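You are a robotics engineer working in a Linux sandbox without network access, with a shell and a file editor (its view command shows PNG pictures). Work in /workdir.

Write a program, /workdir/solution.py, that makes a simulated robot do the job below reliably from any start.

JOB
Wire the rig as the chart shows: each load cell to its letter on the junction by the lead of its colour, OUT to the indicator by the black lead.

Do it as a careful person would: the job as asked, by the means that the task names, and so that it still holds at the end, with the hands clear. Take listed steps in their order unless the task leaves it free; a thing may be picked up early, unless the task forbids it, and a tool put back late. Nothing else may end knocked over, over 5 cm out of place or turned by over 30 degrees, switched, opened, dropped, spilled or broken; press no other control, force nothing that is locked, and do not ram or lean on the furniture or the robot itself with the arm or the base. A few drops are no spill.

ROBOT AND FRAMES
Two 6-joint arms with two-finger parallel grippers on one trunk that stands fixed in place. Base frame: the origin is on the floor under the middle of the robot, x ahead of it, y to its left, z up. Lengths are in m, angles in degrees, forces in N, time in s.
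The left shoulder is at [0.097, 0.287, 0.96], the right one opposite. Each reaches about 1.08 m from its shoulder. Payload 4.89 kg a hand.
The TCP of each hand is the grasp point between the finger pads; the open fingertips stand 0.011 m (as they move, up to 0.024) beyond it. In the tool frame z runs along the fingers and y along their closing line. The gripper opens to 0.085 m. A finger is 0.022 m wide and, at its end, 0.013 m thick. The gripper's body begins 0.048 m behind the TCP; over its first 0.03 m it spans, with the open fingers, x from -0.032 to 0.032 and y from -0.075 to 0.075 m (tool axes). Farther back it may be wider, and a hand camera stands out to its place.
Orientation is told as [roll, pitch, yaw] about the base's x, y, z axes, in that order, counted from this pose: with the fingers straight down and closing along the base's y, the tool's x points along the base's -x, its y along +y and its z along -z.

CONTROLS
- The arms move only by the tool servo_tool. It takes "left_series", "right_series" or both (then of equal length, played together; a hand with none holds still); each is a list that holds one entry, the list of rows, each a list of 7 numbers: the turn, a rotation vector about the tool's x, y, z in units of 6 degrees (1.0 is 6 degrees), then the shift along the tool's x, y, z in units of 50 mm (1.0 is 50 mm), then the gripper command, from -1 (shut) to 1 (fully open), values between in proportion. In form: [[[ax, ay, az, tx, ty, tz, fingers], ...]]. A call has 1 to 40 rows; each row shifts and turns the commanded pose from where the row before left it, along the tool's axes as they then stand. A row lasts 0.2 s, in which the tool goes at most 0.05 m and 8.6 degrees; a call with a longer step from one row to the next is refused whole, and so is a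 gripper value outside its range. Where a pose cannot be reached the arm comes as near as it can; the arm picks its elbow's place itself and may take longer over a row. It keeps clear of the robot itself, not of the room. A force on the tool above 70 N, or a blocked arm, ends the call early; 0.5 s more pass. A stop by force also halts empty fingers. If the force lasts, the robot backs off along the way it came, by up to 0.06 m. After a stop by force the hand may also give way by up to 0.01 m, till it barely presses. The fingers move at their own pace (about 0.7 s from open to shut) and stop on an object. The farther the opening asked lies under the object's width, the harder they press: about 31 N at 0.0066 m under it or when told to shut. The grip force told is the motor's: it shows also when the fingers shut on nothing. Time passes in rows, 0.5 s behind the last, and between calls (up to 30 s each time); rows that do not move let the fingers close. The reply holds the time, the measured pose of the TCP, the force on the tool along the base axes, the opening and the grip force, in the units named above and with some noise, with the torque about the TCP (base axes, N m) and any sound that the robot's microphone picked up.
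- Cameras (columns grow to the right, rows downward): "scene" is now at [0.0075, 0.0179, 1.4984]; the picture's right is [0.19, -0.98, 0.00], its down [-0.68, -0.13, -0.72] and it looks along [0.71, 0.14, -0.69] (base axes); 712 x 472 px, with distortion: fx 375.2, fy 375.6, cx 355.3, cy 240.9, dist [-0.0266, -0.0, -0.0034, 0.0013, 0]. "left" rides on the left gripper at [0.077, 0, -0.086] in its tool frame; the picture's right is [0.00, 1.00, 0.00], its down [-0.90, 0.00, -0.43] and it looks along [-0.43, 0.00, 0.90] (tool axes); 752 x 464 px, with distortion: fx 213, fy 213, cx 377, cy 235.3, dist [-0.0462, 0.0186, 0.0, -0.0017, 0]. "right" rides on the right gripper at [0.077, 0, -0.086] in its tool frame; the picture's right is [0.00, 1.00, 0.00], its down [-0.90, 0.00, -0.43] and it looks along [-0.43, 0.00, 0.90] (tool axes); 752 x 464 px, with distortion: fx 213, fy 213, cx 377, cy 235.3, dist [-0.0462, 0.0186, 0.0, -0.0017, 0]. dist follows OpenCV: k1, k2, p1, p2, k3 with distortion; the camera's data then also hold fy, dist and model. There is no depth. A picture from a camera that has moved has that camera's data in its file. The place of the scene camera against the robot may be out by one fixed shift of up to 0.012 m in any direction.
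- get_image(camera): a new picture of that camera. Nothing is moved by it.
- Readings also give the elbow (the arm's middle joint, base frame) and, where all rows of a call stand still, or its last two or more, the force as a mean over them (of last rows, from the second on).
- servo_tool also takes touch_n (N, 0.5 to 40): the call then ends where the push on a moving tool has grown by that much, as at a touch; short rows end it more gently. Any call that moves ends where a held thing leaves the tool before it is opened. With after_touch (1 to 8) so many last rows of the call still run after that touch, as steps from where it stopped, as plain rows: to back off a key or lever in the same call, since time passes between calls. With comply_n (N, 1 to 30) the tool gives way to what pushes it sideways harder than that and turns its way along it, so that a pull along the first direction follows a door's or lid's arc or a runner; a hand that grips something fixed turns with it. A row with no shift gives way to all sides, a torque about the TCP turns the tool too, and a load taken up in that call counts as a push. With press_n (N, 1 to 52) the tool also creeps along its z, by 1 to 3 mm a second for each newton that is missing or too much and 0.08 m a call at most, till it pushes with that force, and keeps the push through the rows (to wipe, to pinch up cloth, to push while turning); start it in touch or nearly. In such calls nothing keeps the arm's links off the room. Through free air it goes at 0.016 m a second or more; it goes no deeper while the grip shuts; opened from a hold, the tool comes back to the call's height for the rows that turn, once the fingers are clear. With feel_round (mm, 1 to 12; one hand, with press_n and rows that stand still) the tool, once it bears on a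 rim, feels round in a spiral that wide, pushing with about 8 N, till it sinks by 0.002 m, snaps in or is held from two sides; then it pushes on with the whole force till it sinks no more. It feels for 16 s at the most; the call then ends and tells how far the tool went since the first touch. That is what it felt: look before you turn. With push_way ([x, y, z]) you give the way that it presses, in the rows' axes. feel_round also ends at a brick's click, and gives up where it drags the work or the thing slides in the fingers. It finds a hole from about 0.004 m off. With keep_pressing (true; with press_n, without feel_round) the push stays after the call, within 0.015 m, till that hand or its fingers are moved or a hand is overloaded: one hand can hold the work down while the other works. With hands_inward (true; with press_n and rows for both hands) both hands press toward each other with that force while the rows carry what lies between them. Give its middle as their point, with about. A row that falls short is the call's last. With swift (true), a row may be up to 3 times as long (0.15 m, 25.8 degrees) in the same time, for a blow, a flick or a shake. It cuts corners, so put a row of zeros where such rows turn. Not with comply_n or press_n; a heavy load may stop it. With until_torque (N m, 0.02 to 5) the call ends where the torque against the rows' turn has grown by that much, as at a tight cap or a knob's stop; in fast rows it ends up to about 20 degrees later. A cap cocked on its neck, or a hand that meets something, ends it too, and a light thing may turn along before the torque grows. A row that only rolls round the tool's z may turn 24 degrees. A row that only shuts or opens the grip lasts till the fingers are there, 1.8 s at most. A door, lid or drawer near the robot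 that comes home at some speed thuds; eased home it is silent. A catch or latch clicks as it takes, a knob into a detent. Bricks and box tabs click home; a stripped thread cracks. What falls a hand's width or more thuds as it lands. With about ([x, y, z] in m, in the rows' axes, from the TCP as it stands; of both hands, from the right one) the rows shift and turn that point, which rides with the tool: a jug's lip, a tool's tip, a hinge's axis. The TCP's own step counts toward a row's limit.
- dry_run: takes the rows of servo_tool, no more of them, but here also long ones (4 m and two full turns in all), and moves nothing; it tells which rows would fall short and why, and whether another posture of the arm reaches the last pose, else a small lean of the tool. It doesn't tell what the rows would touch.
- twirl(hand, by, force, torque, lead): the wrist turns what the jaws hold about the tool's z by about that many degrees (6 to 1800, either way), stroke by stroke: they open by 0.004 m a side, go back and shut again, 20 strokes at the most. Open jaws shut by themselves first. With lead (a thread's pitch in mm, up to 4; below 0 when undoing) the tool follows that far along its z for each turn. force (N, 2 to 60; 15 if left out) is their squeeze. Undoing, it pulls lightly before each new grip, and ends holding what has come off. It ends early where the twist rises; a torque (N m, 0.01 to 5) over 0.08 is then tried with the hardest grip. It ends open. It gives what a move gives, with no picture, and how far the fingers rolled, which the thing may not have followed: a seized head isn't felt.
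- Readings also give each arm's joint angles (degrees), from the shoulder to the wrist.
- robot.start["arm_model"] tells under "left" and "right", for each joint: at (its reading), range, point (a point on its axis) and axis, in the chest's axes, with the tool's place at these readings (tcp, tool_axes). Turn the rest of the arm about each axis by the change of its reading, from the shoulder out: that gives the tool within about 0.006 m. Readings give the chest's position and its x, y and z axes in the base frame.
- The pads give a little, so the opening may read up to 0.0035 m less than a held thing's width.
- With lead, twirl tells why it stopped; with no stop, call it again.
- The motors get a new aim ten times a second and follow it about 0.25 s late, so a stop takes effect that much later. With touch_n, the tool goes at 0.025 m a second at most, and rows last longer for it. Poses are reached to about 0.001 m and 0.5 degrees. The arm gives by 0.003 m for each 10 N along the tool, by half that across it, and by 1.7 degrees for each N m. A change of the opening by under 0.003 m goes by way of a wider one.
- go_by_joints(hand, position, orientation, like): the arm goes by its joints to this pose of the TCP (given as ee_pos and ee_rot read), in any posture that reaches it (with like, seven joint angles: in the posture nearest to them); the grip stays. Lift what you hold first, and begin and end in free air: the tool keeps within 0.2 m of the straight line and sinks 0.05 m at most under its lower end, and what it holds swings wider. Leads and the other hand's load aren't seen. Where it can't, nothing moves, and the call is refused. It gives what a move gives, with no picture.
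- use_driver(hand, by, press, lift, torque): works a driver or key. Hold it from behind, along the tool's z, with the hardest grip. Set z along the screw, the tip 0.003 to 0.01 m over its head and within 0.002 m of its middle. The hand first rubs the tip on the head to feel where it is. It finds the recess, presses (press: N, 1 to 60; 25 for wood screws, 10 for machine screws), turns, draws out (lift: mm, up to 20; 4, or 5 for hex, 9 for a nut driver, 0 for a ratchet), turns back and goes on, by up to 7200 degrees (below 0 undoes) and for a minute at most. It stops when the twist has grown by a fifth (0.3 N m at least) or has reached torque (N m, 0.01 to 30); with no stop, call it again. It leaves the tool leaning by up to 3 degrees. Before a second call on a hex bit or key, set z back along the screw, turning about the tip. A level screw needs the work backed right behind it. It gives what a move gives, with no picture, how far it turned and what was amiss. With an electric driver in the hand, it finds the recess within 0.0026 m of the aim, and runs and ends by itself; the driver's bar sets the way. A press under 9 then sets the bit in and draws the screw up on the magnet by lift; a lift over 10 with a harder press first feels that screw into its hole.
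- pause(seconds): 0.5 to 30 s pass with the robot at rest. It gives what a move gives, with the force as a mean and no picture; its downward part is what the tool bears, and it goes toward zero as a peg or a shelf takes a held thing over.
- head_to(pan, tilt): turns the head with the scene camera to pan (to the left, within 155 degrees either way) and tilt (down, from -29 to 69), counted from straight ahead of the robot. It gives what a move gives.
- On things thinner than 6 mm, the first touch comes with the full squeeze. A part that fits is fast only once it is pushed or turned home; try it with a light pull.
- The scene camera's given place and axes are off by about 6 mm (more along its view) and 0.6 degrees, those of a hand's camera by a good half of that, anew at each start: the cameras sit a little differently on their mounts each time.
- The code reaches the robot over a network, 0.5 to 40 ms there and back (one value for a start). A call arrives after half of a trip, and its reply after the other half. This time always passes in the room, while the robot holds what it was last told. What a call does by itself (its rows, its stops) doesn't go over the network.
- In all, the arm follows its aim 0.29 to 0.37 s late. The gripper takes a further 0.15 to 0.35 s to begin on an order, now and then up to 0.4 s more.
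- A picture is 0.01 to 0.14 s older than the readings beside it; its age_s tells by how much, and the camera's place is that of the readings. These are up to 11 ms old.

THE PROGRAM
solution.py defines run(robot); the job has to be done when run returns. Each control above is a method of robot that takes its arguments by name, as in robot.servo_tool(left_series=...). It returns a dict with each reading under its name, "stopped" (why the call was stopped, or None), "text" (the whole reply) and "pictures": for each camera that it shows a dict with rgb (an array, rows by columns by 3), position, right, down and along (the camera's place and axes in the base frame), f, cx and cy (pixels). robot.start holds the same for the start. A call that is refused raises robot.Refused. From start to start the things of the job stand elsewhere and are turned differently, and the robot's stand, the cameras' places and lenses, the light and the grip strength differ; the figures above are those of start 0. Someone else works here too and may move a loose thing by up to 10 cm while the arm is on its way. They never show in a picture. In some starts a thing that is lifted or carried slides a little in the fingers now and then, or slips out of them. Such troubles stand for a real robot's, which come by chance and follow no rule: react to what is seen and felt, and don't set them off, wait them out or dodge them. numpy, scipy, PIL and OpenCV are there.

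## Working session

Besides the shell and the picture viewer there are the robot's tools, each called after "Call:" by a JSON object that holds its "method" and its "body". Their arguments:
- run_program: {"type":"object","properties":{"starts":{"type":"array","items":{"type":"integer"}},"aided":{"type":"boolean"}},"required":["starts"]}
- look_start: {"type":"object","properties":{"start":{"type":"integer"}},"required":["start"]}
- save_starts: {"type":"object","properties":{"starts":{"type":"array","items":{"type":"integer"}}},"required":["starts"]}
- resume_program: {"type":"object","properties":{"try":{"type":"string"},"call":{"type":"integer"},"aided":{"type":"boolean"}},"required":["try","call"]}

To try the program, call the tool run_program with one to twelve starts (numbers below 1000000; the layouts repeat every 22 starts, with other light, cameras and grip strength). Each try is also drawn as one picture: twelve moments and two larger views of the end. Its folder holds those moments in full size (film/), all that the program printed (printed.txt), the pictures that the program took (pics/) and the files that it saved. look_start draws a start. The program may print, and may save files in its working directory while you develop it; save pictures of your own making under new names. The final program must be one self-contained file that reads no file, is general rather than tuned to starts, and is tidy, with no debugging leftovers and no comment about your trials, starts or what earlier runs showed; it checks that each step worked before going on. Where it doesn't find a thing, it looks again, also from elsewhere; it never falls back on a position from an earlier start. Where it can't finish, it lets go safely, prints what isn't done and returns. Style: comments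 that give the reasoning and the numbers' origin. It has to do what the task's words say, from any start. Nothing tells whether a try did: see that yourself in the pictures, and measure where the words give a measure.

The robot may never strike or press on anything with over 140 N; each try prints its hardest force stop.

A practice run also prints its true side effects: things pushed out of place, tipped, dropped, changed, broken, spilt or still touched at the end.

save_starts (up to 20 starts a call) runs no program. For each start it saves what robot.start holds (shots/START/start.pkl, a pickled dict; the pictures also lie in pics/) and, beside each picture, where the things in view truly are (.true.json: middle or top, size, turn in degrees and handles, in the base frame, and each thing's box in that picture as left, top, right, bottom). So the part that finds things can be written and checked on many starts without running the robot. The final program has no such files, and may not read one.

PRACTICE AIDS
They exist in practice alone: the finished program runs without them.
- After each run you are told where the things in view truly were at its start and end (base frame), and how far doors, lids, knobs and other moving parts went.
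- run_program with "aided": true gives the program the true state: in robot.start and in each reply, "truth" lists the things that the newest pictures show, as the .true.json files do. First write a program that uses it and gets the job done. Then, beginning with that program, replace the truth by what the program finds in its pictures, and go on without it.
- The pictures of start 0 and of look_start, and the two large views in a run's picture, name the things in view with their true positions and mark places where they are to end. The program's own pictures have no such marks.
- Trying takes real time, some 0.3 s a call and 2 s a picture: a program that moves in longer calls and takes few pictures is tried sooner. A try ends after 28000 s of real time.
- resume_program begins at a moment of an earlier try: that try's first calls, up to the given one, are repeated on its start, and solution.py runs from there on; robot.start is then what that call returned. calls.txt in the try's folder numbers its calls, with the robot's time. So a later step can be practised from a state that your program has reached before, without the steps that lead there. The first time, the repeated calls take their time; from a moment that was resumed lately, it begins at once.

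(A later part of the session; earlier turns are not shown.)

View /workdir/tmp/n0.png

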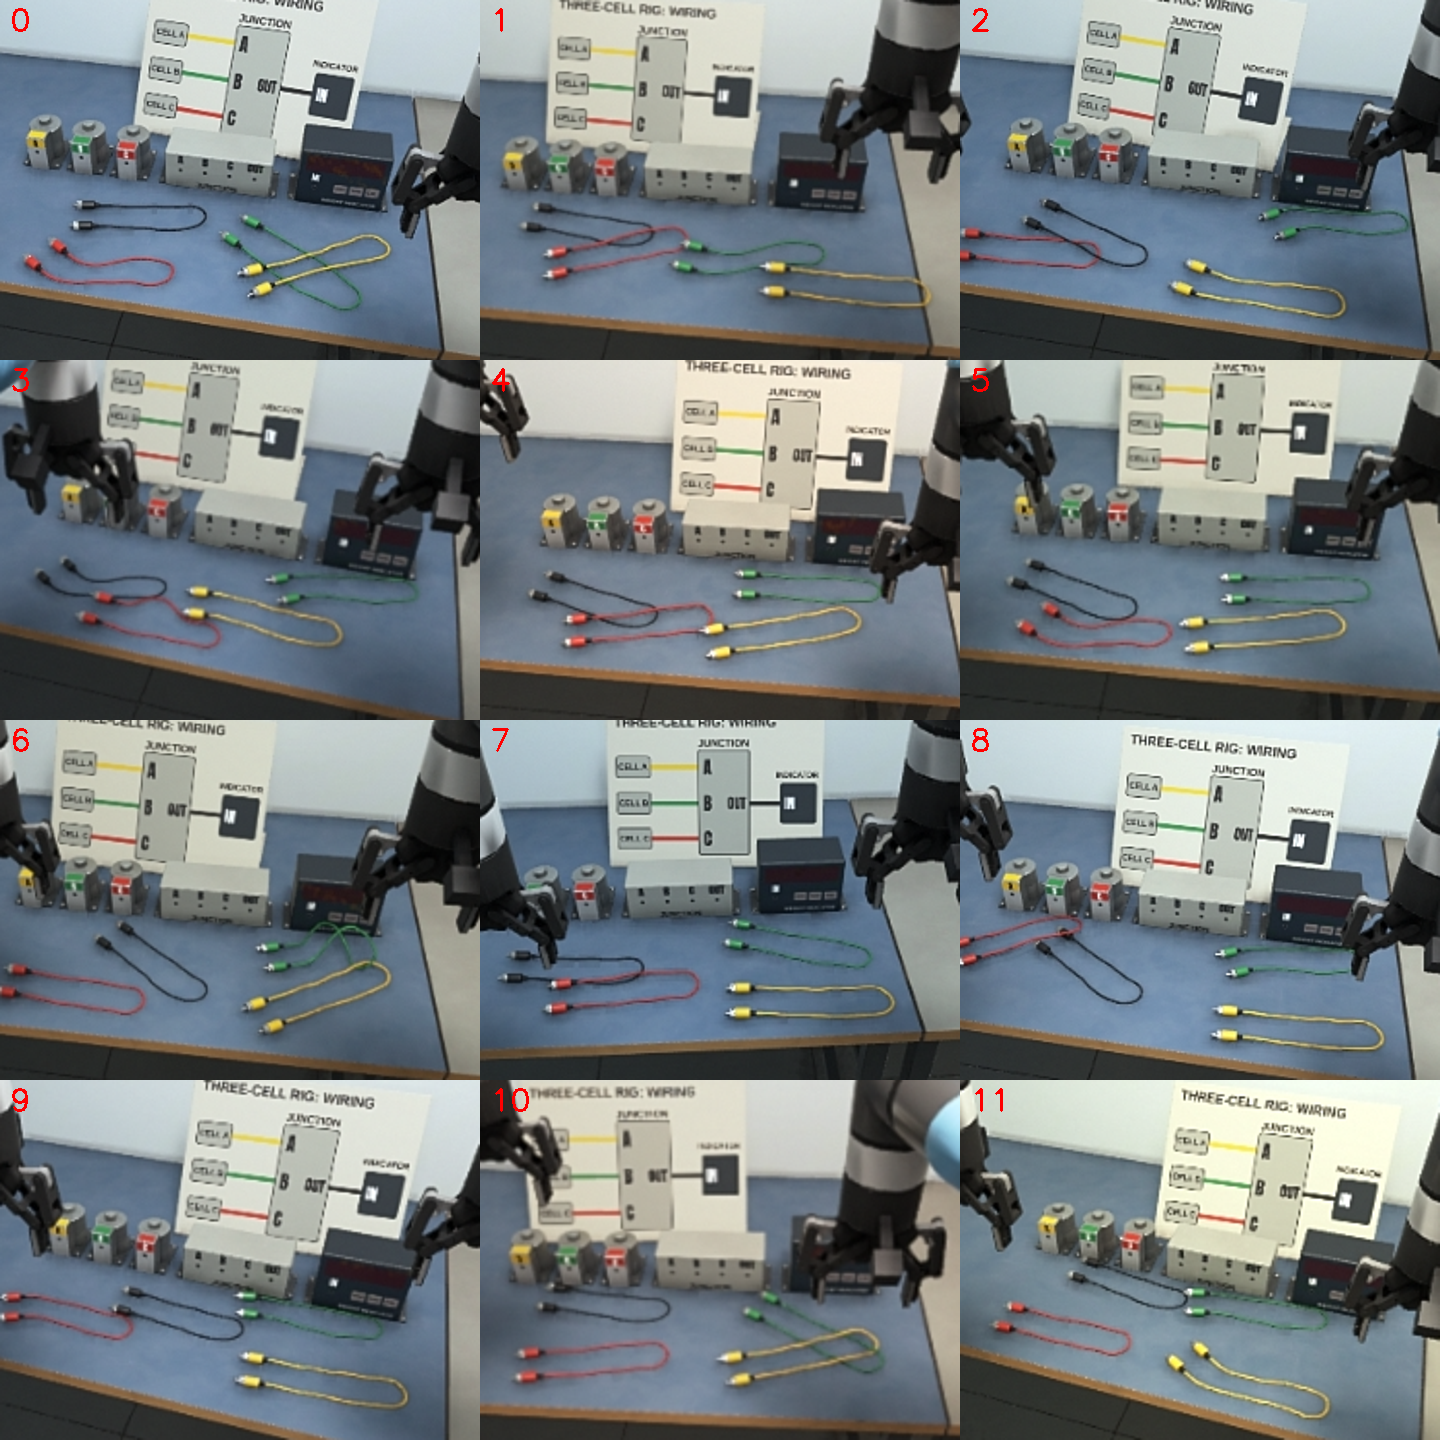

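View /workdir/tmp/n1.png

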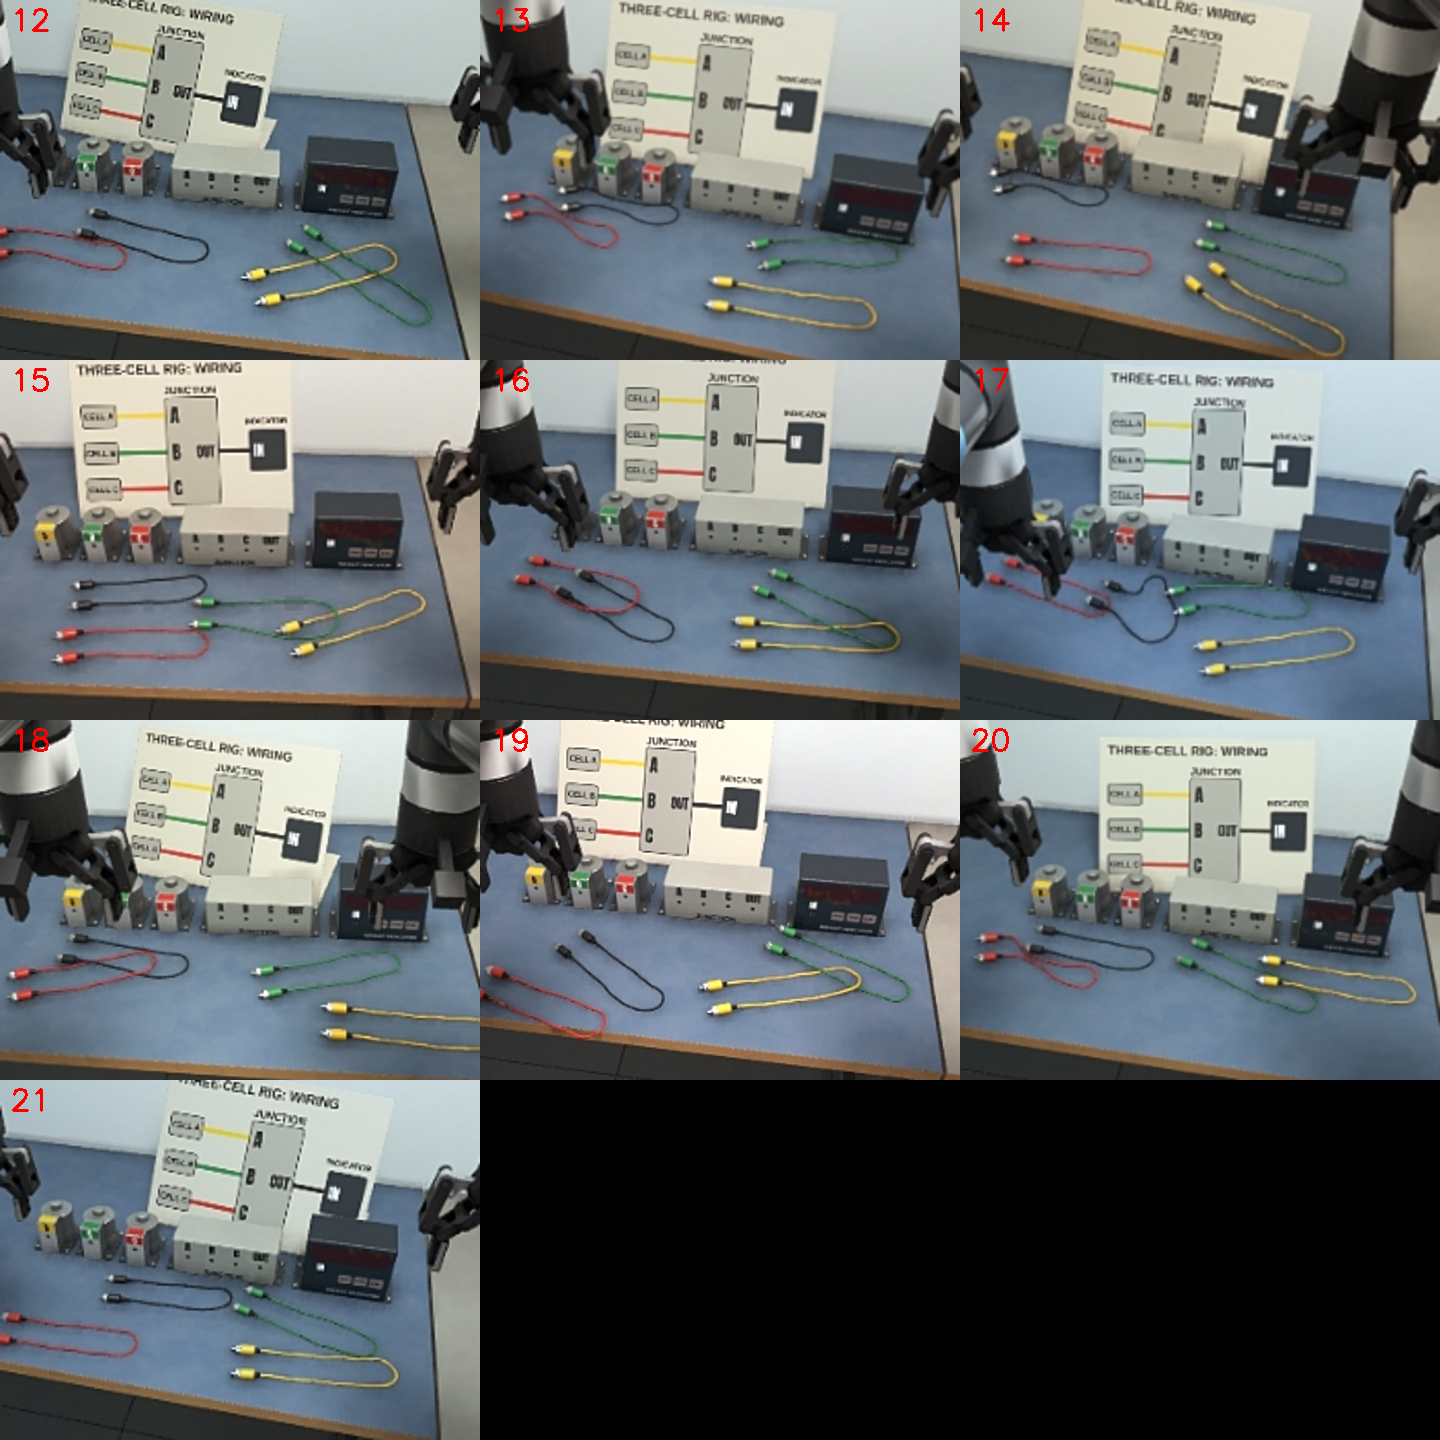

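```bash
cd /workdir; mkdir -p dev; cat > dev/base.py <<'E'
import numpy as np, cv2
from scipy.spatial.transform import Rotation as Rot
R0 = np.diag([-1., 1., -1.])
def ori(roll, pitch, yaw):
    return Rot.from_euler('xyz', [roll, pitch, yaw], degrees=True).as_matrix() @ R0
class Bot:
    def __init__(s, robot):
        s.r = robot; s.last = robot.start
        s.grip = {h: min(1., s.last[h+'_finger_gap']/0.085*2-1) for h in ('left', 'right')}
    def pose(s, h):
        return np.array(s.last[h+'_ee_pos']), ori(*s.last[h+'_ee_rot'])
    def rows(s, p, R, q, Q, g, step=0.04, ang=7.):
        rv = Rot.from_matrix(R.T @ Q).as_rotvec()
        n = max(1, int(np.ceil(max(np.linalg.norm(q-p)/step, np.degrees(np.linalg.norm(rv))/ang))))
        out = []
        for i in range(n):
            Ri = R @ Rot.from_rotvec(rv*i/n).as_matrix()
            out.append([*map(float, np.degrees(rv)/n/6), *map(float, Ri.T @ (q-p)/n/0.05), float(g)])
        return out
    def go(s, h, q, Q=None, gap=None, step=0.04, ang=7., still=0, **kw):
        p, R = s.pose(h)
        if Q is None: Q = R
        if gap is not None: s.grip[h] = gap/0.085*2-1
        rows = s.rows(p, R, np.array(q, float), Q, s.grip[h], step, ang) + [[0]*6+[s.grip[h]]]*still
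        while rows:
            s.last = s.r.servo_tool(**{h+'_series': [rows[:40]]}, **kw); rows = rows[40:]
            if s.last['stopped']: break
        p, R = s.pose(h)
        print('go', h, np.round(q, 4), 'err mm', np.round((p-q)*1000, 1), 'deg %.2f' % np.degrees(Rot.from_matrix(R.T@Q).magnitude()), 'F', s.last[h+'_wrist_force'], 'gap', s.last[h+'_finger_gap'], s.last['stopped'], 't', s.last['t'], list(s.last.get('pictures', {})))
        return s.last
    def pic(s, c):
        s.last2 = s.r.get_image(camera=c)
        return s.last2['pictures'][c]
E
cat dev/base.py - > solution.py <<'E'
def run(robot):
    b = Bot(robot)
    r = b.go('right', [0.5, -0.4, 1.05]); print(r['text']); print(r.keys())
    b.go('left', [0.70, 0.35, 0.95], ori(0, 0, 0)); b.pic('left'); print(b.last2['text'], b.last2.keys())
    b.go('left', [0.70, 0.35, 0.80], ori(0, 0, 0)); b.pic('left')
    b.go('left', [0.70, 0.36, 0.80], ori(0, -25, 57)); b.pic('left')
    for y in (0.38, 0.28, 0.15, 0.0):
        b.go('left', [0.84, y, 0.83], ori(0, -40, 0)); b.pic('left')
    b.go('left', [0.84, 0.15, 0.80], ori(0, -25, 0), gap=0.016, still=4); b.pic('left')
    b.go('left', [0.7, 0.2, 0.9], ori(0, -25, 90)); b.pic('scene')
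    b.go('right', [0.7, -0.02, 0.9], ori(0, 0, 90), gap=0.085); b.pic('right')
E
```

```text
(no output)
```

Call:
{"method": "run_program", "body": {"starts": [0]}}

```text
start 0: the program ran to its end; ended at 24 s after 21 calls; force stops 0; side effects: none; picture: runs/004_start0/film.png
truly, at the start (base frame, m): red lead middle [0.668, 0.245, 0.743]; red plug middle [0.657, 0.376, 0.748], turned -33.0 degrees; red plug middle [0.7, 0.348, 0.748], turned -33.0 degrees; black lead middle [0.805, 0.208, 0.743]; black plug middle [0.755, 0.321, 0.748], turned 12.0 degrees; black plug middle [0.806, 0.332, 0.748], turned 12.0 degrees; yellow lead middle [0.763, -0.094, 0.745]; yellow plug middle [0.671, 0.011, 0.748], turned -140.0 degrees; yellow plug middle [0.709, 0.029, 0.748], turned 29.0 degrees; green lead middle [0.727, -0.054, 0.743]; green plug middle [0.771, 0.072, 0.748], turned -35.0 degrees; green plug middle [0.821, 0.043, 0.748], turned 154.0 degrees
truly, at the end (base frame, m): red lead middle [0.668, 0.245, 0.743]; red plug middle [0.657, 0.376, 0.748], turned -33.0 degrees; red plug middle [0.7, 0.348, 0.748], turned -33.0 degrees; black lead middle [0.805, 0.208, 0.743]; black plug middle [0.755, 0.321, 0.748], turned 12.0 degrees; black plug middle [0.806, 0.332, 0.748], turned 12.0 degrees; yellow lead middle [0.763, -0.094, 0.745]; yellow plug middle [0.671, 0.011, 0.748], turned -140.0 degrees; yellow plug middle [0.709, 0.029, 0.748], turned 29.0 degrees; green lead middle [0.727, -0.054, 0.743]; green plug middle [0.771, 0.072, 0.748], turned -35.0 degrees; green plug middle [0.821, 0.043, 0.748], turned 154.0 degrees; wiring chart middle [1.123, 0.09, 0.873], turned -96.0 degrees
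go right [ 0.5  -0.4   1.05] err mm [-1.5 -2.3  1.1] deg 0.22 F [0.0, -0.4, -0.2] gap 0.0853 None t 1.9 []
t: 1.9
left_ee_pos: [0.5618, 0.4207, 1.0897]
left_ee_rot: [0.0, 0.0, 0.0]
left_wrist_force: [0.4, 0.1, 0.2]
left_moment: [0.0, 0.01, 0.0]
left_finger_gap: 0.0851
left_finger_force: 0.0
left_joint angles: [-15.6, -0.7, 0.0, 98.5, 97.8, 90.0, -15.6]
left_elbow: [0.0541, 0.4101, 1.3836]
right_ee_pos: [0.4985, -0.4023, 1.0511]
right_ee_rot: [0.2, -0.1, 0.0]
right_wrist_force: [0.0, -0.4, -0.2]
right_moment: [0.03, 0.02, 0.01]
right_finger_gap: 0.0853
right_finger_force: 0.0
right_joint angles: [-15.6, -8.7, 0.0, 111.5, 102.8, 89.8, -15.6]
right_elbow: [-0.0007, -0.3958, 1.3805]
right joints allow a turn about the tool's z of: [190.0, -160.0]
chest position: [0.0, -0.0001, 0.9601]
chest axes: [[1.0, -0.0001, 0.0], [0.0001, 1.0, 0.0], [0.0, 0.0, 1.0]]
head pan, tilt: [10.9, 43.8]
dict_keys(['stopped', 'text', 't', 'left_ee_pos', 'left_ee_rot', 'left_wrist_force', 'left_moment', 'left_finger_gap', 'left_finger_force', 'left_joint angles', 'left_elbow', 'right_ee_pos', 'right_ee_rot', 'right_wrist_force', 'right_moment', 'right_finger_gap', 'right_finger_force', 'right_joint angles', 'right_elbow', "right joints allow a turn about the tool's z of", 'chest position', 'chest axes', 'head pan, tilt', 'pictures'])
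go left [0.7  0.35 0.95] err mm [-0.9 -0.8 -0.7] deg 0.22 F [0.8, 0.2, -0.3] gap 0.0851 None t 3.8 []
taken dict_keys(['stopped', 'text', 'taken', 'pictures'])
go left [0.7  0.35 0.8 ] err mm [0.  0.2 0.8] deg 0.00 F [0.4, 0.6, 0.5] gap 0.0851 None t 5.3 []
go left [0.7  0.36 0.8 ] err mm [ 0.5  0.6 -0.2] deg 0.50 F [-0.2, -0.1, -0.4] gap 0.0851 None t 7.8 []
go left [0.84 0.38 0.83] err mm [0.3 0.2 0.2] deg 0.42 F [-0.7, 0.5, -0.6] gap 0.0851 None t 10.3 []
go left [0.84 0.28 0.83] err mm [ 0.3 -0.8  0.8] deg 0.30 F [0.1, -0.9, -0.4] gap 0.0851 None t 11.6 []
go left [0.84 0.15 0.83] err mm [-2.2  0.2 -1. ] deg 0.10 F [-0.5, -0.4, -0.2] gap 0.0851 None t 13.1 []
go left [0.84 0.   0.83] err mm [ 1.5  1.1 -1.1] deg 0.10 F [0.2, -0.1, -0.4] gap 0.0851 None t 14.7 []
go left [0.84 0.15 0.8 ] err mm [ 0.  -1.5  1.7] deg 0.15 F [-0.1, -0.3, -0.9] gap 0.0158 None t 17.0 []
go left [0.7 0.2 0.9] err mm [ 0.8  1.  -0.3] deg 0.27 F [0.8, 0.8, -0.2] gap 0.0158 None t 20.3 []
go right [ 0.7  -0.02  0.9 ] err mm [ 0.3  2.8 -0.7] deg 0.17 F [0.7, 0.0, 0.2] gap 0.0853 None t 23.8 []
```

```bash
cd /workdir; ls -R runs/004_start0 | head -60; cat runs/004_start0/calls.txt | cut -c1-200; cat runs/004_start0/pics/*_left.json | head -c 900
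```

```text
runs/004_start0:
calls.txt
film
film.png
pics
printed.txt
solution.py

runs/004_start0/film:
00_0s.png
01_0s.png
02_5s.png
03_5s.png
04_10s.png
05_10s.png
06_17s.png
07_17s.png
08_20s.png
09_20s.png
10_24s.png
11_24s.png

runs/004_start0/pics:
000_left.json
000_left.png
000_right.json
000_right.png
000_scene.json
000_scene.png
003_left.json
003_left.png
006_left.json
006_left.png
008_left.json
008_left.png
011_left.json
011_left.png
013_left.json
013_left.png
015_left.json
015_left.png
017_left.json
017_left.png
020_left.json
020_left.png
022_scene.json
022_scene.png
024_right.json
024_right.png
1 1.9 s servo_tool
2 3.8 s servo_tool
3 3.8 s get_image
4 5.3 s servo_tool
5 5.3 s get_image
6 7.8 s servo_tool
7 7.8 s get_image
8 10.3 s servo_tool
9 10.3 s get_image
10 11.6 s servo_tool
11 11.7 s get_image
12 13.1 s servo_tool
13 13.2 s get_image
14 14.7 s servo_tool
15 14.7 s get_image
16 17.0 s servo_tool
17 17.0 s get_image
18 20.3 s servo_tool
19 20.3 s get_image
20 23.8 s servo_tool
21 23.8 s get_image
{"position": [0.4847, 0.4209, 1.1757], "right": [-0.0001, 1.0, 0.0001], "down": [0.9025, 0.0001, 0.4307], "along": [0.4307, 0.0002, -0.9025], "f": 213.0, "cx": 377.0, "cy": 235.3, "fy": 213.0, "dist": [-0.0462, 0.0186, 0.0, -0.0017, 0], "model": "radial", "age_s": 0.093}{"position": [0.6225, 0.3494, 1.0354], "right": [0.0004, 1.0, 0.0014], "down": [0.9036, -0.001, 0.4284], "along": [0.4284, 0.0011, -0.9036], "f": 213.0, "cx": 377.0, "cy": 235.3, "fy": 213.0, "dist": [-0.0462, 0.0186, 0.0, -0.0017, 0], "model": "radial", "age_s": 0.093}{"position": [0.6236, 0.3506, 0.8871], "right": [-0.0001, 1.0, 0.0003], "down": [0.903, -0.0, 0.4297], "along": [0.4297, 0.0004, -0.903], "f": 213.0, "cx": 377.0, "cy": 235.3, "fy": 213.0, "dist": [-0.0462, 0.0186, 0.0, -0.0017,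 0], "model": "radial", "age_s": 0.105}{"position": [0.6423, 0.272, 0.8455], "right": [-0.837, 0.5471, -0.0074], "down": [0.3429, 0
```

```bash
cd /workdir; cat > dev/sheet.py <<'E'
import sys, numpy as np, cv2
# usage: sheet.py out cols scale rot180 files...
out, cols, sc, rot = sys.argv[1], int(sys.argv[2]), float(sys.argv[3]), int(sys.argv[4])
ims=[]
for f in sys.argv[5:]:
    crop=None
    if ':' in f: f,c=f.split(':'); crop=list(map(int,c.split(',')))
    im=cv2.imread(f)
    if crop: im=im[crop[1]:crop[3],crop[0]:crop[2]]
    if rot and 'scene' not in f: im=im[::-1,::-1]
    im=cv2.resize(im,None,fx=sc,fy=sc,interpolation=cv2.INTER_CUBIC if sc>1 else cv2.INTER_AREA)
    cv2.putText(im,f.split('/')[-1][:-4],(4,14),0,0.45,(0,0,255),1)
    ims.append(im)
H=max(i.shape[0] for i in ims);W=max(i.shape[1] for i in ims)
o=np.zeros((H*((len(ims)+cols-1)//cols),W*cols,3),np.uint8)
for k,i in enumerate(ims): o[(k//cols)*H:(k//cols)*H+i.shape[0],(k%cols)*W:(k%cols)*W+i.shape[1]]=i
cv2.imwrite(out,o)
E
P=runs/004_start0/pics; python3 dev/sheet.py tmp/a.png 2 1 1 $P/003_left.png $P/006_left.png $P/008_left.png $P/011_left.png $P/013_left.png $P/015_left.png $P/017_left.png $P/020_left.png
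```

```text
(no output)
```

View /workdir/tmp/a.png

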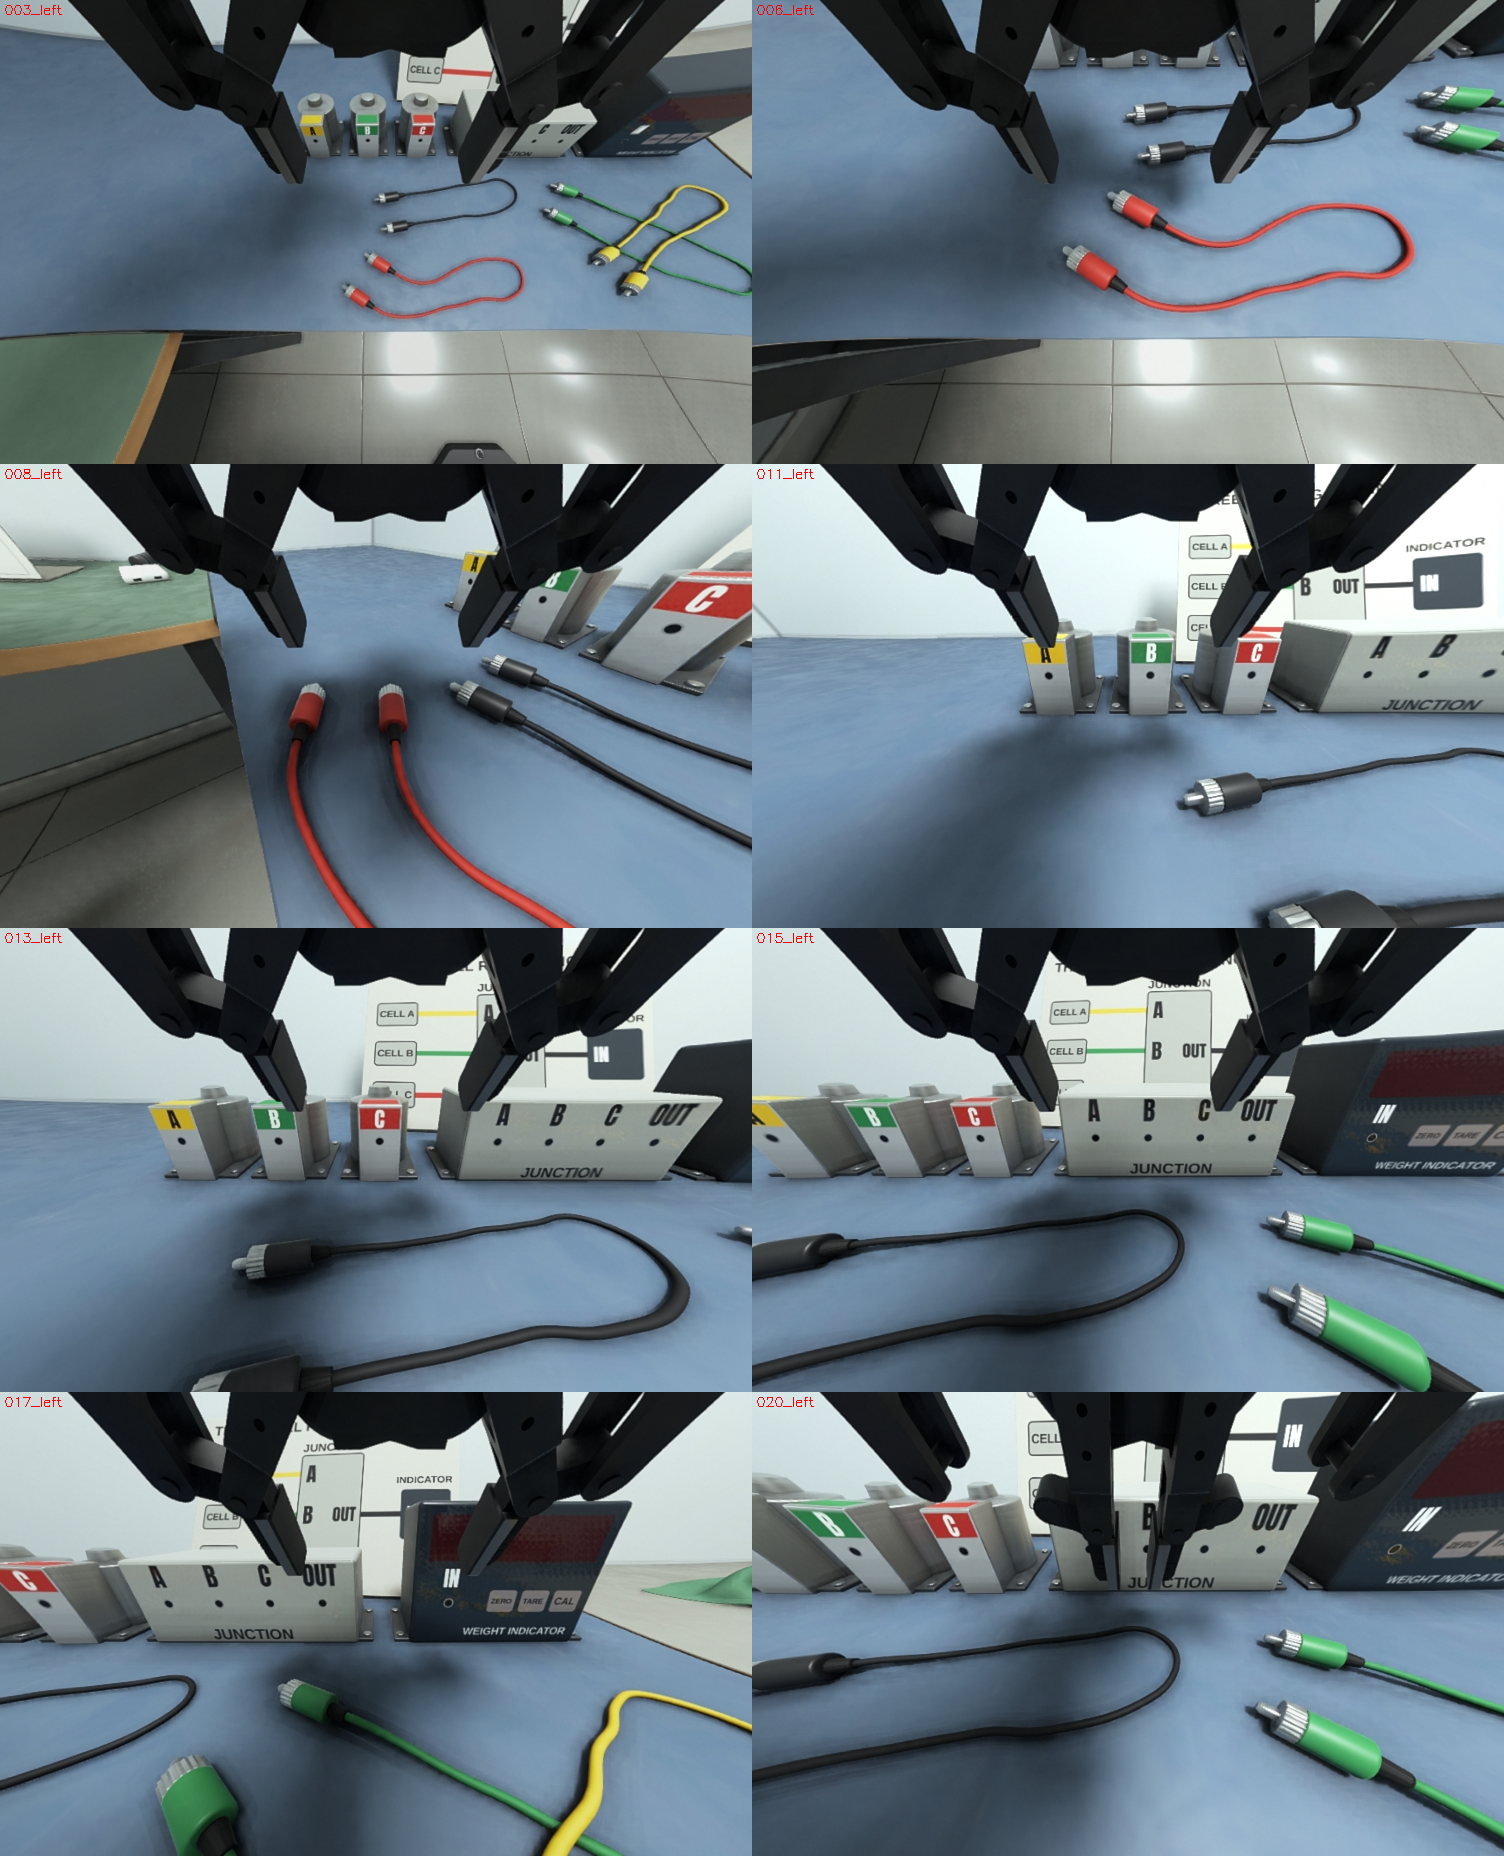

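```bash
cd /workdir; cat > dev/cam.py <<'E'
import json, numpy as np, cv2
def load(f):
    f=f[:-4] if f.endswith('.png') else f
    p=json.load(open(f+'.json'))
    for k in ('position','right','down','along','dist'): p[k]=np.array(p[k],float)
    p['rgb']=cv2.imread(f+'.png')[:,:,::-1].copy()
    return p
def K(p): return np.array([[p['f'],0,p['cx']],[0,p['fy'],p['cy']],[0,0,1]])
def proj(p,P):
    P=np.asarray(P,float); sh=P.shape[:-1]; P=P.reshape(-1,3)-p['position']
    x=P@p['right']/(P@p['along']); y=P@p['down']/(P@p['along'])
    k1,k2,p1,p2,k3=p['dist']; r=x*x+y*y; s=1+r*(k1+r*(k2+r*k3))
    return np.stack([p['f']*(x*s+2*p1*x*y+p2*(r+2*x*x))+p['cx'],p['fy']*(y*s+p1*(r+2*y*y)+2*p2*x*y)+p['cy']],-1).reshape(*sh,2)
def ray(p,uv):
    n=cv2.undistortPointsIter(np.asarray(uv,float).reshape(-1,1,2),K(p),p['dist'],None,None,(3,50,1e-9)).reshape(-1,2)
    d=n[:,:1]*p['right']+n[:,1:]*p['down']+p['along']
    return d/np.linalg.norm(d,axis=1,keepdims=True)
def tri(obs):
    A=np.zeros((3,3));b=np.zeros(3)
    for p,uv in obs:
        d=ray(p,uv)[0];M=np.eye(3)-np.outer(d,d);A+=M;b+=M@p['position']
    X=np.linalg.solve(A,b)
    return X,[np.round(proj(p,X)-uv,1) for p,uv in obs]
def plane_view(p,o,ex,ey,w,h,res):
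    u,v=np.meshgrid((np.arange(int(w/res))+.5)*res-w/2,(np.arange(int(h/res))+.5)*res-h/2)
    P=np.array(o)+u[...,None]*np.array(ex)+v[...,None]*np.array(ey)
    uv=proj(p,P).astype(np.float32)
    return cv2.remap(p['rgb'],uv[...,0],uv[...,1],cv2.INTER_CUBIC)
E
cat > tmp/t1.py <<'E'
import sys; sys.path.insert(0,'dev')
from cam import *
P={k:load(f'runs/004_start0/pics/{k:03d}_left') for k in (3,6,8,11,13,15,17,20)}
def px(k,x,y):
    idx=[3,6,8,11,13,15,17,20].index(k)
    u,v=751-(x-752*(idx%2)),463-(y-464*(idx//2))
    g=P[k]['rgb'].astype(float).mean(2)
    for _ in range(3):
        iu,iv=int(round(u)),int(round(v))
        w=g[iv-7:iv+8,iu-7:iu+8]; w=np.clip((np.median(w)+w.min())/2-w,0,None)
        yy,xx=np.mgrid[-7:8,-7:8]; u=iu+(w*xx).sum()/w.sum(); v=iv+(w*yy).sum()/w.sum()
    return P[k],np.array([u,v])
S={'cA':[(11,1048,675),(13,182,1142),(15,787,1139)],'cB':[(11,1150,675),(13,279,1141),(15,888,1139),(20,855,1552)],
'cC':[(11,1251,675),(13,380,1141),(15,984,1138),(17,44,1603),(20,964,1550)],
'jA':[(11,1368,674),(13,496,1141),(15,1095,1138),(17,168,1603)],'jB':[(11,1423,674),(13,548,1141),(15,1147,1138),(17,219,1603)],
'jC':[(11,1489,673),(13,600,1141),(15,1200,1138),(17,270,1603),(20,1204,1549)],'jO':[(13,654,1142),(15,1252,1138),(17,322,1603),(20,1262,1549)],
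'in':[(15,1372,1138),(17,448,1603),(20,1395,1549)]}
for n,o in S.items():
    X,e=tri([px(*a) for a in o]); print(n,X.round(4),e)
from PIL import Image
a=[plane_view(P[k],[0.952,y,0.78],[0,-1,0],[0,0,-1],0.25,0.12,0.00035) for k,y in ((11,0.36),(15,0.14),(17,-0.03))]
a.append(plane_view(P[6],[0.68,0.35,0.748],[np.cos(np.radians(57)),np.sin(np.radians(57)),0],[np.sin(np.radians(57)),-np.cos(np.radians(57)),0],0.25/2,0.12/2*2,0.00035/2)[:342*2,:714])
Image.fromarray(np.hstack([np.vstack(a[:3]),np.vstack([a[3],a[0]*0])])).save('tmp/a.png')
E
python3 tmp/t1.py
```

```text
cA [0.9082 0.4539 0.7809] [array([1.9, 0.7]), array([-5.8,  0.9]), array([ 6.2, -1.5])]
cB [0.8933 0.3608 0.7857] [array([-0.4, -0.3]), array([0.9, 0.3]), array([-0.9,  0.6]), array([-0.2, -0.8])]
cC [0.8931 0.2755 0.7857] [array([-0.6, -0.6]), array([0.8, 0.3]), array([-0.5,  0.3]), array([-0. ,  0.8]), array([-0.1, -1.1])]
jA [0.8929 0.1761 0.7856] [array([-0.8, -1. ]), array([0.8, 0.3]), array([-0.1,  0.2]), array([-0.1,  0.5])]
jB [0.8928 0.132  0.7857] [array([-1.3, -1. ]), array([1. , 0.3]), array([-0.1,  0.2]), array([-0.1,  0.5])]
jC [0.8929 0.0882 0.7859] [array([-1.4, -0.9]), array([1.5, 0.7]), array([0.3, 0.4]), array([0.2, 0.8]), array([-0.9, -1.2])]
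jO [0.8924 0.0442 0.786 ] [array([1.5, 0.6]), array([0.2, 0.2]), array([0.5, 0.5]), array([-1.3, -1.5])]
in [ 0.894  -0.0607  0.7856] [array([1.2, 0.6]), array([-0.1,  0.8]), array([-0.7, -1.6])]
```

View /workdir/tmp/a.png

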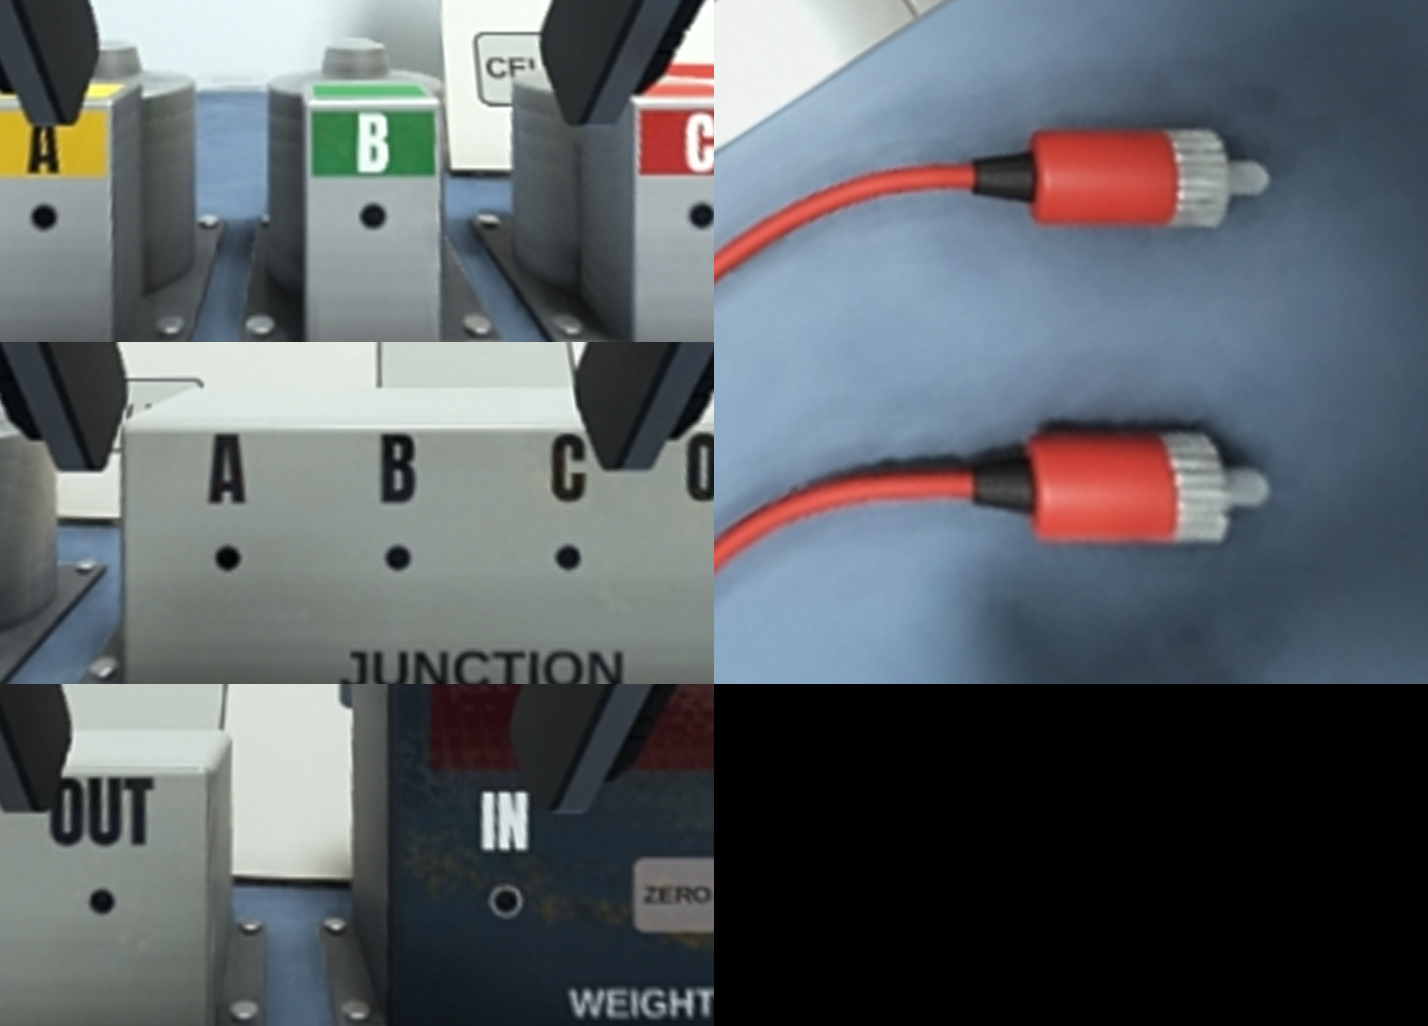

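```bash
cd /workdir; cat dev/base.py - > solution.py <<'E'
def truth(b, name):
    b.pic('scene')
    for t in b.last2['truth'] if isinstance(b.last2['truth'], list) else b.last2['truth']['things']:
        if name in t['name']: print('   ', t)
def run(robot):
    b = Bot(robot)
    L = 20
    b.go('left', [0.70, 0.48, 0.80], ori(0, -L, 0), gap=0.016)
    b.go('left', [0.70, 0.48, 0.775], still=2)
    r = b.go('left', [0.70, 0.48, 0.75], step=0.002, touch_n=3); print(r['text'].split('right_ee')[0])
    b.go('left', [0.70, 0.48, 0.775], gap=0.04, still=3)
    r = b.go('left', [0.70, 0.48, 0.75], step=0.002, touch_n=3)
    b.go('left', [0.70, 0.48, 0.82])
    Q = ori(0, -L, 57); a = np.array([np.cos(np.radians(57)), np.sin(np.radians(57)), 0])
    g = np.array([0.7, 0.348, 0.748]) - 0.004*a
    tcp = g - Q[:, 2]*0.0115
    b.go('left', tcp+[0, 0, 0.05], Q, still=2); b.pic('left')
    b.go('left', tcp+[0, 0, 0.01], Q, still=2); b.pic('left')
    b.go('left', tcp+[0, 0, 0.006], Q, step=0.002, touch_n=3)
    r = b.go('left', b.pose('left')[0], gap=0, still=4); print(r['text'].split('right_ee')[0]); b.pic('left'); truth(b, 'red')
    b.go('left', tcp+[0, 0, 0.07], Q, still=2); b.pic('left'); truth(b, 'red')
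    off = Q.T @ (np.array([0.7, 0.348, 0.748]) + 0.025*a - (tcp+[0, 0, 0.006]))
    Q = ori(0, -L, 0)
    S = np.array([0.893, 0.2755, 0.7857])
    b.go('left', S-Q@off+[-0.03, 0, 0.03], Q)
    b.go('left', S-Q@off+[-0.02, 0, 0.0], Q, still=2); b.pic('left'); truth(b, 'red')
    b.go('right', [0.78, 0.1, 0.85], ori(0, -30, 65), still=2); b.pic('right')
    b.go('left', S-Q@off+[-0.004, 0, 0.0], Q, still=2); b.pic('left'); b.pic('right')
    for k in range(14):
        r = b.go('left', S-Q@off+[-0.003+k*0.001, 0, 0.0], Q, still=2)
        print(r['left_moment'], [l for l in r['text'].split('\n') if 'sound' in l or 'hear' in l or 'click' in l])
        if r['left_wrist_force'][0] < -25: break
    print(r['text'])
    b.pic('left'); b.pic('right'); truth(b, 'red')
E
```

```text
(no output)
```

Call:
{"method": "run_program", "body": {"starts": [0], "aided": true}}

```text
start 0: the program ran to its end; ended at 42 s after 40 calls; force stops 0; side effects: rig red lead b is still touched; picture: runs/005_start0/film.png
truly, at the start (base frame, m): red lead middle [0.668, 0.245, 0.743]; red plug middle [0.657, 0.376, 0.748], turned -33.0 degrees; red plug middle [0.7, 0.348, 0.748], turned -33.0 degrees; black lead middle [0.805, 0.208, 0.743]; black plug middle [0.755, 0.321, 0.748], turned 12.0 degrees; black plug middle [0.806, 0.332, 0.748], turned 12.0 degrees; yellow lead middle [0.763, -0.094, 0.745]; yellow plug middle [0.671, 0.011, 0.748], turned -140.0 degrees; yellow plug middle [0.709, 0.029, 0.748], turned 29.0 degrees; green lead middle [0.727, -0.054, 0.743]; green plug middle [0.771, 0.072, 0.748], turned -35.0 degrees; green plug middle [0.821, 0.043, 0.748], turned 154.0 degrees
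truly, at the end (base frame, m): red lead middle [0.718, 0.239, 0.751]; red plug middle [0.657, 0.376, 0.748], turned -33.0 degrees; red plug middle [0.871, 0.276, 0.784], turned 87.0 degrees; black lead middle [0.805, 0.208, 0.743]; black plug middle [0.755, 0.321, 0.748], turned 12.0 degrees; black plug middle [0.806, 0.332, 0.748], turned 12.0 degrees; yellow lead middle [0.763, -0.094, 0.745]; yellow plug middle [0.671, 0.011, 0.748], turned -140.0 degrees; yellow plug middle [0.709, 0.029, 0.748], turned 29.0 degrees; green lead middle [0.727, -0.054, 0.743]; green plug middle [0.771, 0.072, 0.748], turned -35.0 degrees; green plug middle [0.821, 0.043, 0.748], turned 154.0 degrees; wiring chart middle [1.123, 0.09, 0.873], turned -96.0 degrees
 [0.8591 0.2755 0.8025] err mm [ 0.1  0.4 -0.3] deg 0.16 F [-0.2, -0.3, 0.2] gap 0.0156 None t 31.6 []
[0.0, 0.03, 0.01] []
go left [0.8601 0.2755 0.8025] err mm [ 0.2 -0.2 -0.5] deg 0.51 F [0.4, -0.6, -0.3] gap 0.0156 None t 32.9 []
[0.02, -0.03, 0.02] []
go left [0.8611 0.2755 0.8025] err mm [0.  1.1 0.7] deg 0.16 F [0.1, 0.4, -0.2] gap 0.0156 None t 34.2 []
[-0.01, -0.03, 0.01] []
go left [0.8621 0.2755 0.8025] err mm [0.1 0.3 0.6] deg 0.16 F [0.1, 0.3, 0.5] gap 0.0156 None t 35.4 []
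[-0.03, 0.03, -0.01] []
go left [0.8631 0.2755 0.8025] err mm [-0.7 -0.8 -0.5] deg 0.16 F [0.5, -0.2, -0.9] gap 0.0156 None t 36.7 []
[-0.02, 0.0, 0.01] []
go left [0.8641 0.2755 0.8025] err mm [-0.3  0.3  0.2] deg 0.43 F [-2.5, -0.9, -1.3] gap 0.0156 None t 37.9 []
[-0.02, 0.08, 0.0] []
go left [0.8651 0.2755 0.8025] err mm [-1.3  0.3  0.1] deg 0.39 F [-7.5, -0.6, -0.5] gap 0.0156 None t 39.2 []
[0.0, 0.11, -0.03] []
go left [0.8661 0.2755 0.8025] err mm [-2.   0.1  0.4] deg 0.63 F [-13.7, -0.7, 1.3] gap 0.0156 None t 40.5 []
[0.06, 0.16, 0.03] []
go left [0.8671 0.2755 0.8025] err mm [-2.4  0.1 -0.6] deg 0.63 F [-27.2, 2.5, 2.5] gap 0.0153 None t 41.7 []
[0.01, 0.36, 0.09] []
t: 41.7
left_ee_pos: [0.8647, 0.2756, 0.8019]
left_ee_rot: [0.0, -19.4, 0.2]
left_wrist_force: [-27.2, 2.5, 2.5]
left_mean force: [-26.47, 2.5, 2.88]
left_moment: [0.01, 0.36, 0.09]
left_finger_gap: 0.0153
left_finger_force: 30.5
left_joint angles: [0.8, 49.4, 0.0, 78.4, 147.1, 90.3, 0.9]
left_elbow: [0.3823, 0.407, 1.2361]
right_ee_pos: [0.7809, 0.1001, 0.8521]
right_ee_rot: [0.1, -30.3, 64.9]
right_wrist_force: [0.0, 0.4, 0.3]
right_mean force: [-0.04, 0.25, -0.05]
right_moment: [0.0, 0.0, -0.01]
right_finger_gap: 0.0853
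right_finger_force: 0.2
right_joint angles: [21.6, 53.2, 0.0, 66.3, 142.4, 69.7, -39.2]
right_elbow: [0.371, -0.2893, 1.2132]
left joints allow a turn about the tool's z of: [170.0, -170.0]
chest position: [-0.0006, -0.0, 0.96]
chest axes: [[1.0, 0.0, 0.0007], [0.0, 1.0, 0.0], [-0.0007, 0.0, 1.0]]
head pan, tilt: [10.9, 43.8]
    {'name': 'red lead', 'centre': [0.718, 0.239, 0.751], 'corners': [[0.683, 0.185, 0.742], [0.73, 0.158, 0.742], [0.848, 0.276, 0.783], [0.644, 0.357, 0.748]], 'top_z': 0.783}
    {'name': 'red plug', 'centre': [0.657, 0.376, 0.748], 'size': [0.016, 0.016, 0.05], 'yaw': -33.0, 'tilt': 90, 'foot_top_z': [0.74, 0.756]}
    {'name': 'red plug', 'centre': [0.871, 0.276, 0.784], 'size': [0.016, 0.016, 0.05], 'yaw': 87.0, 'tilt': 91, 'foot_top_z': [0.774, 0.794]}
```

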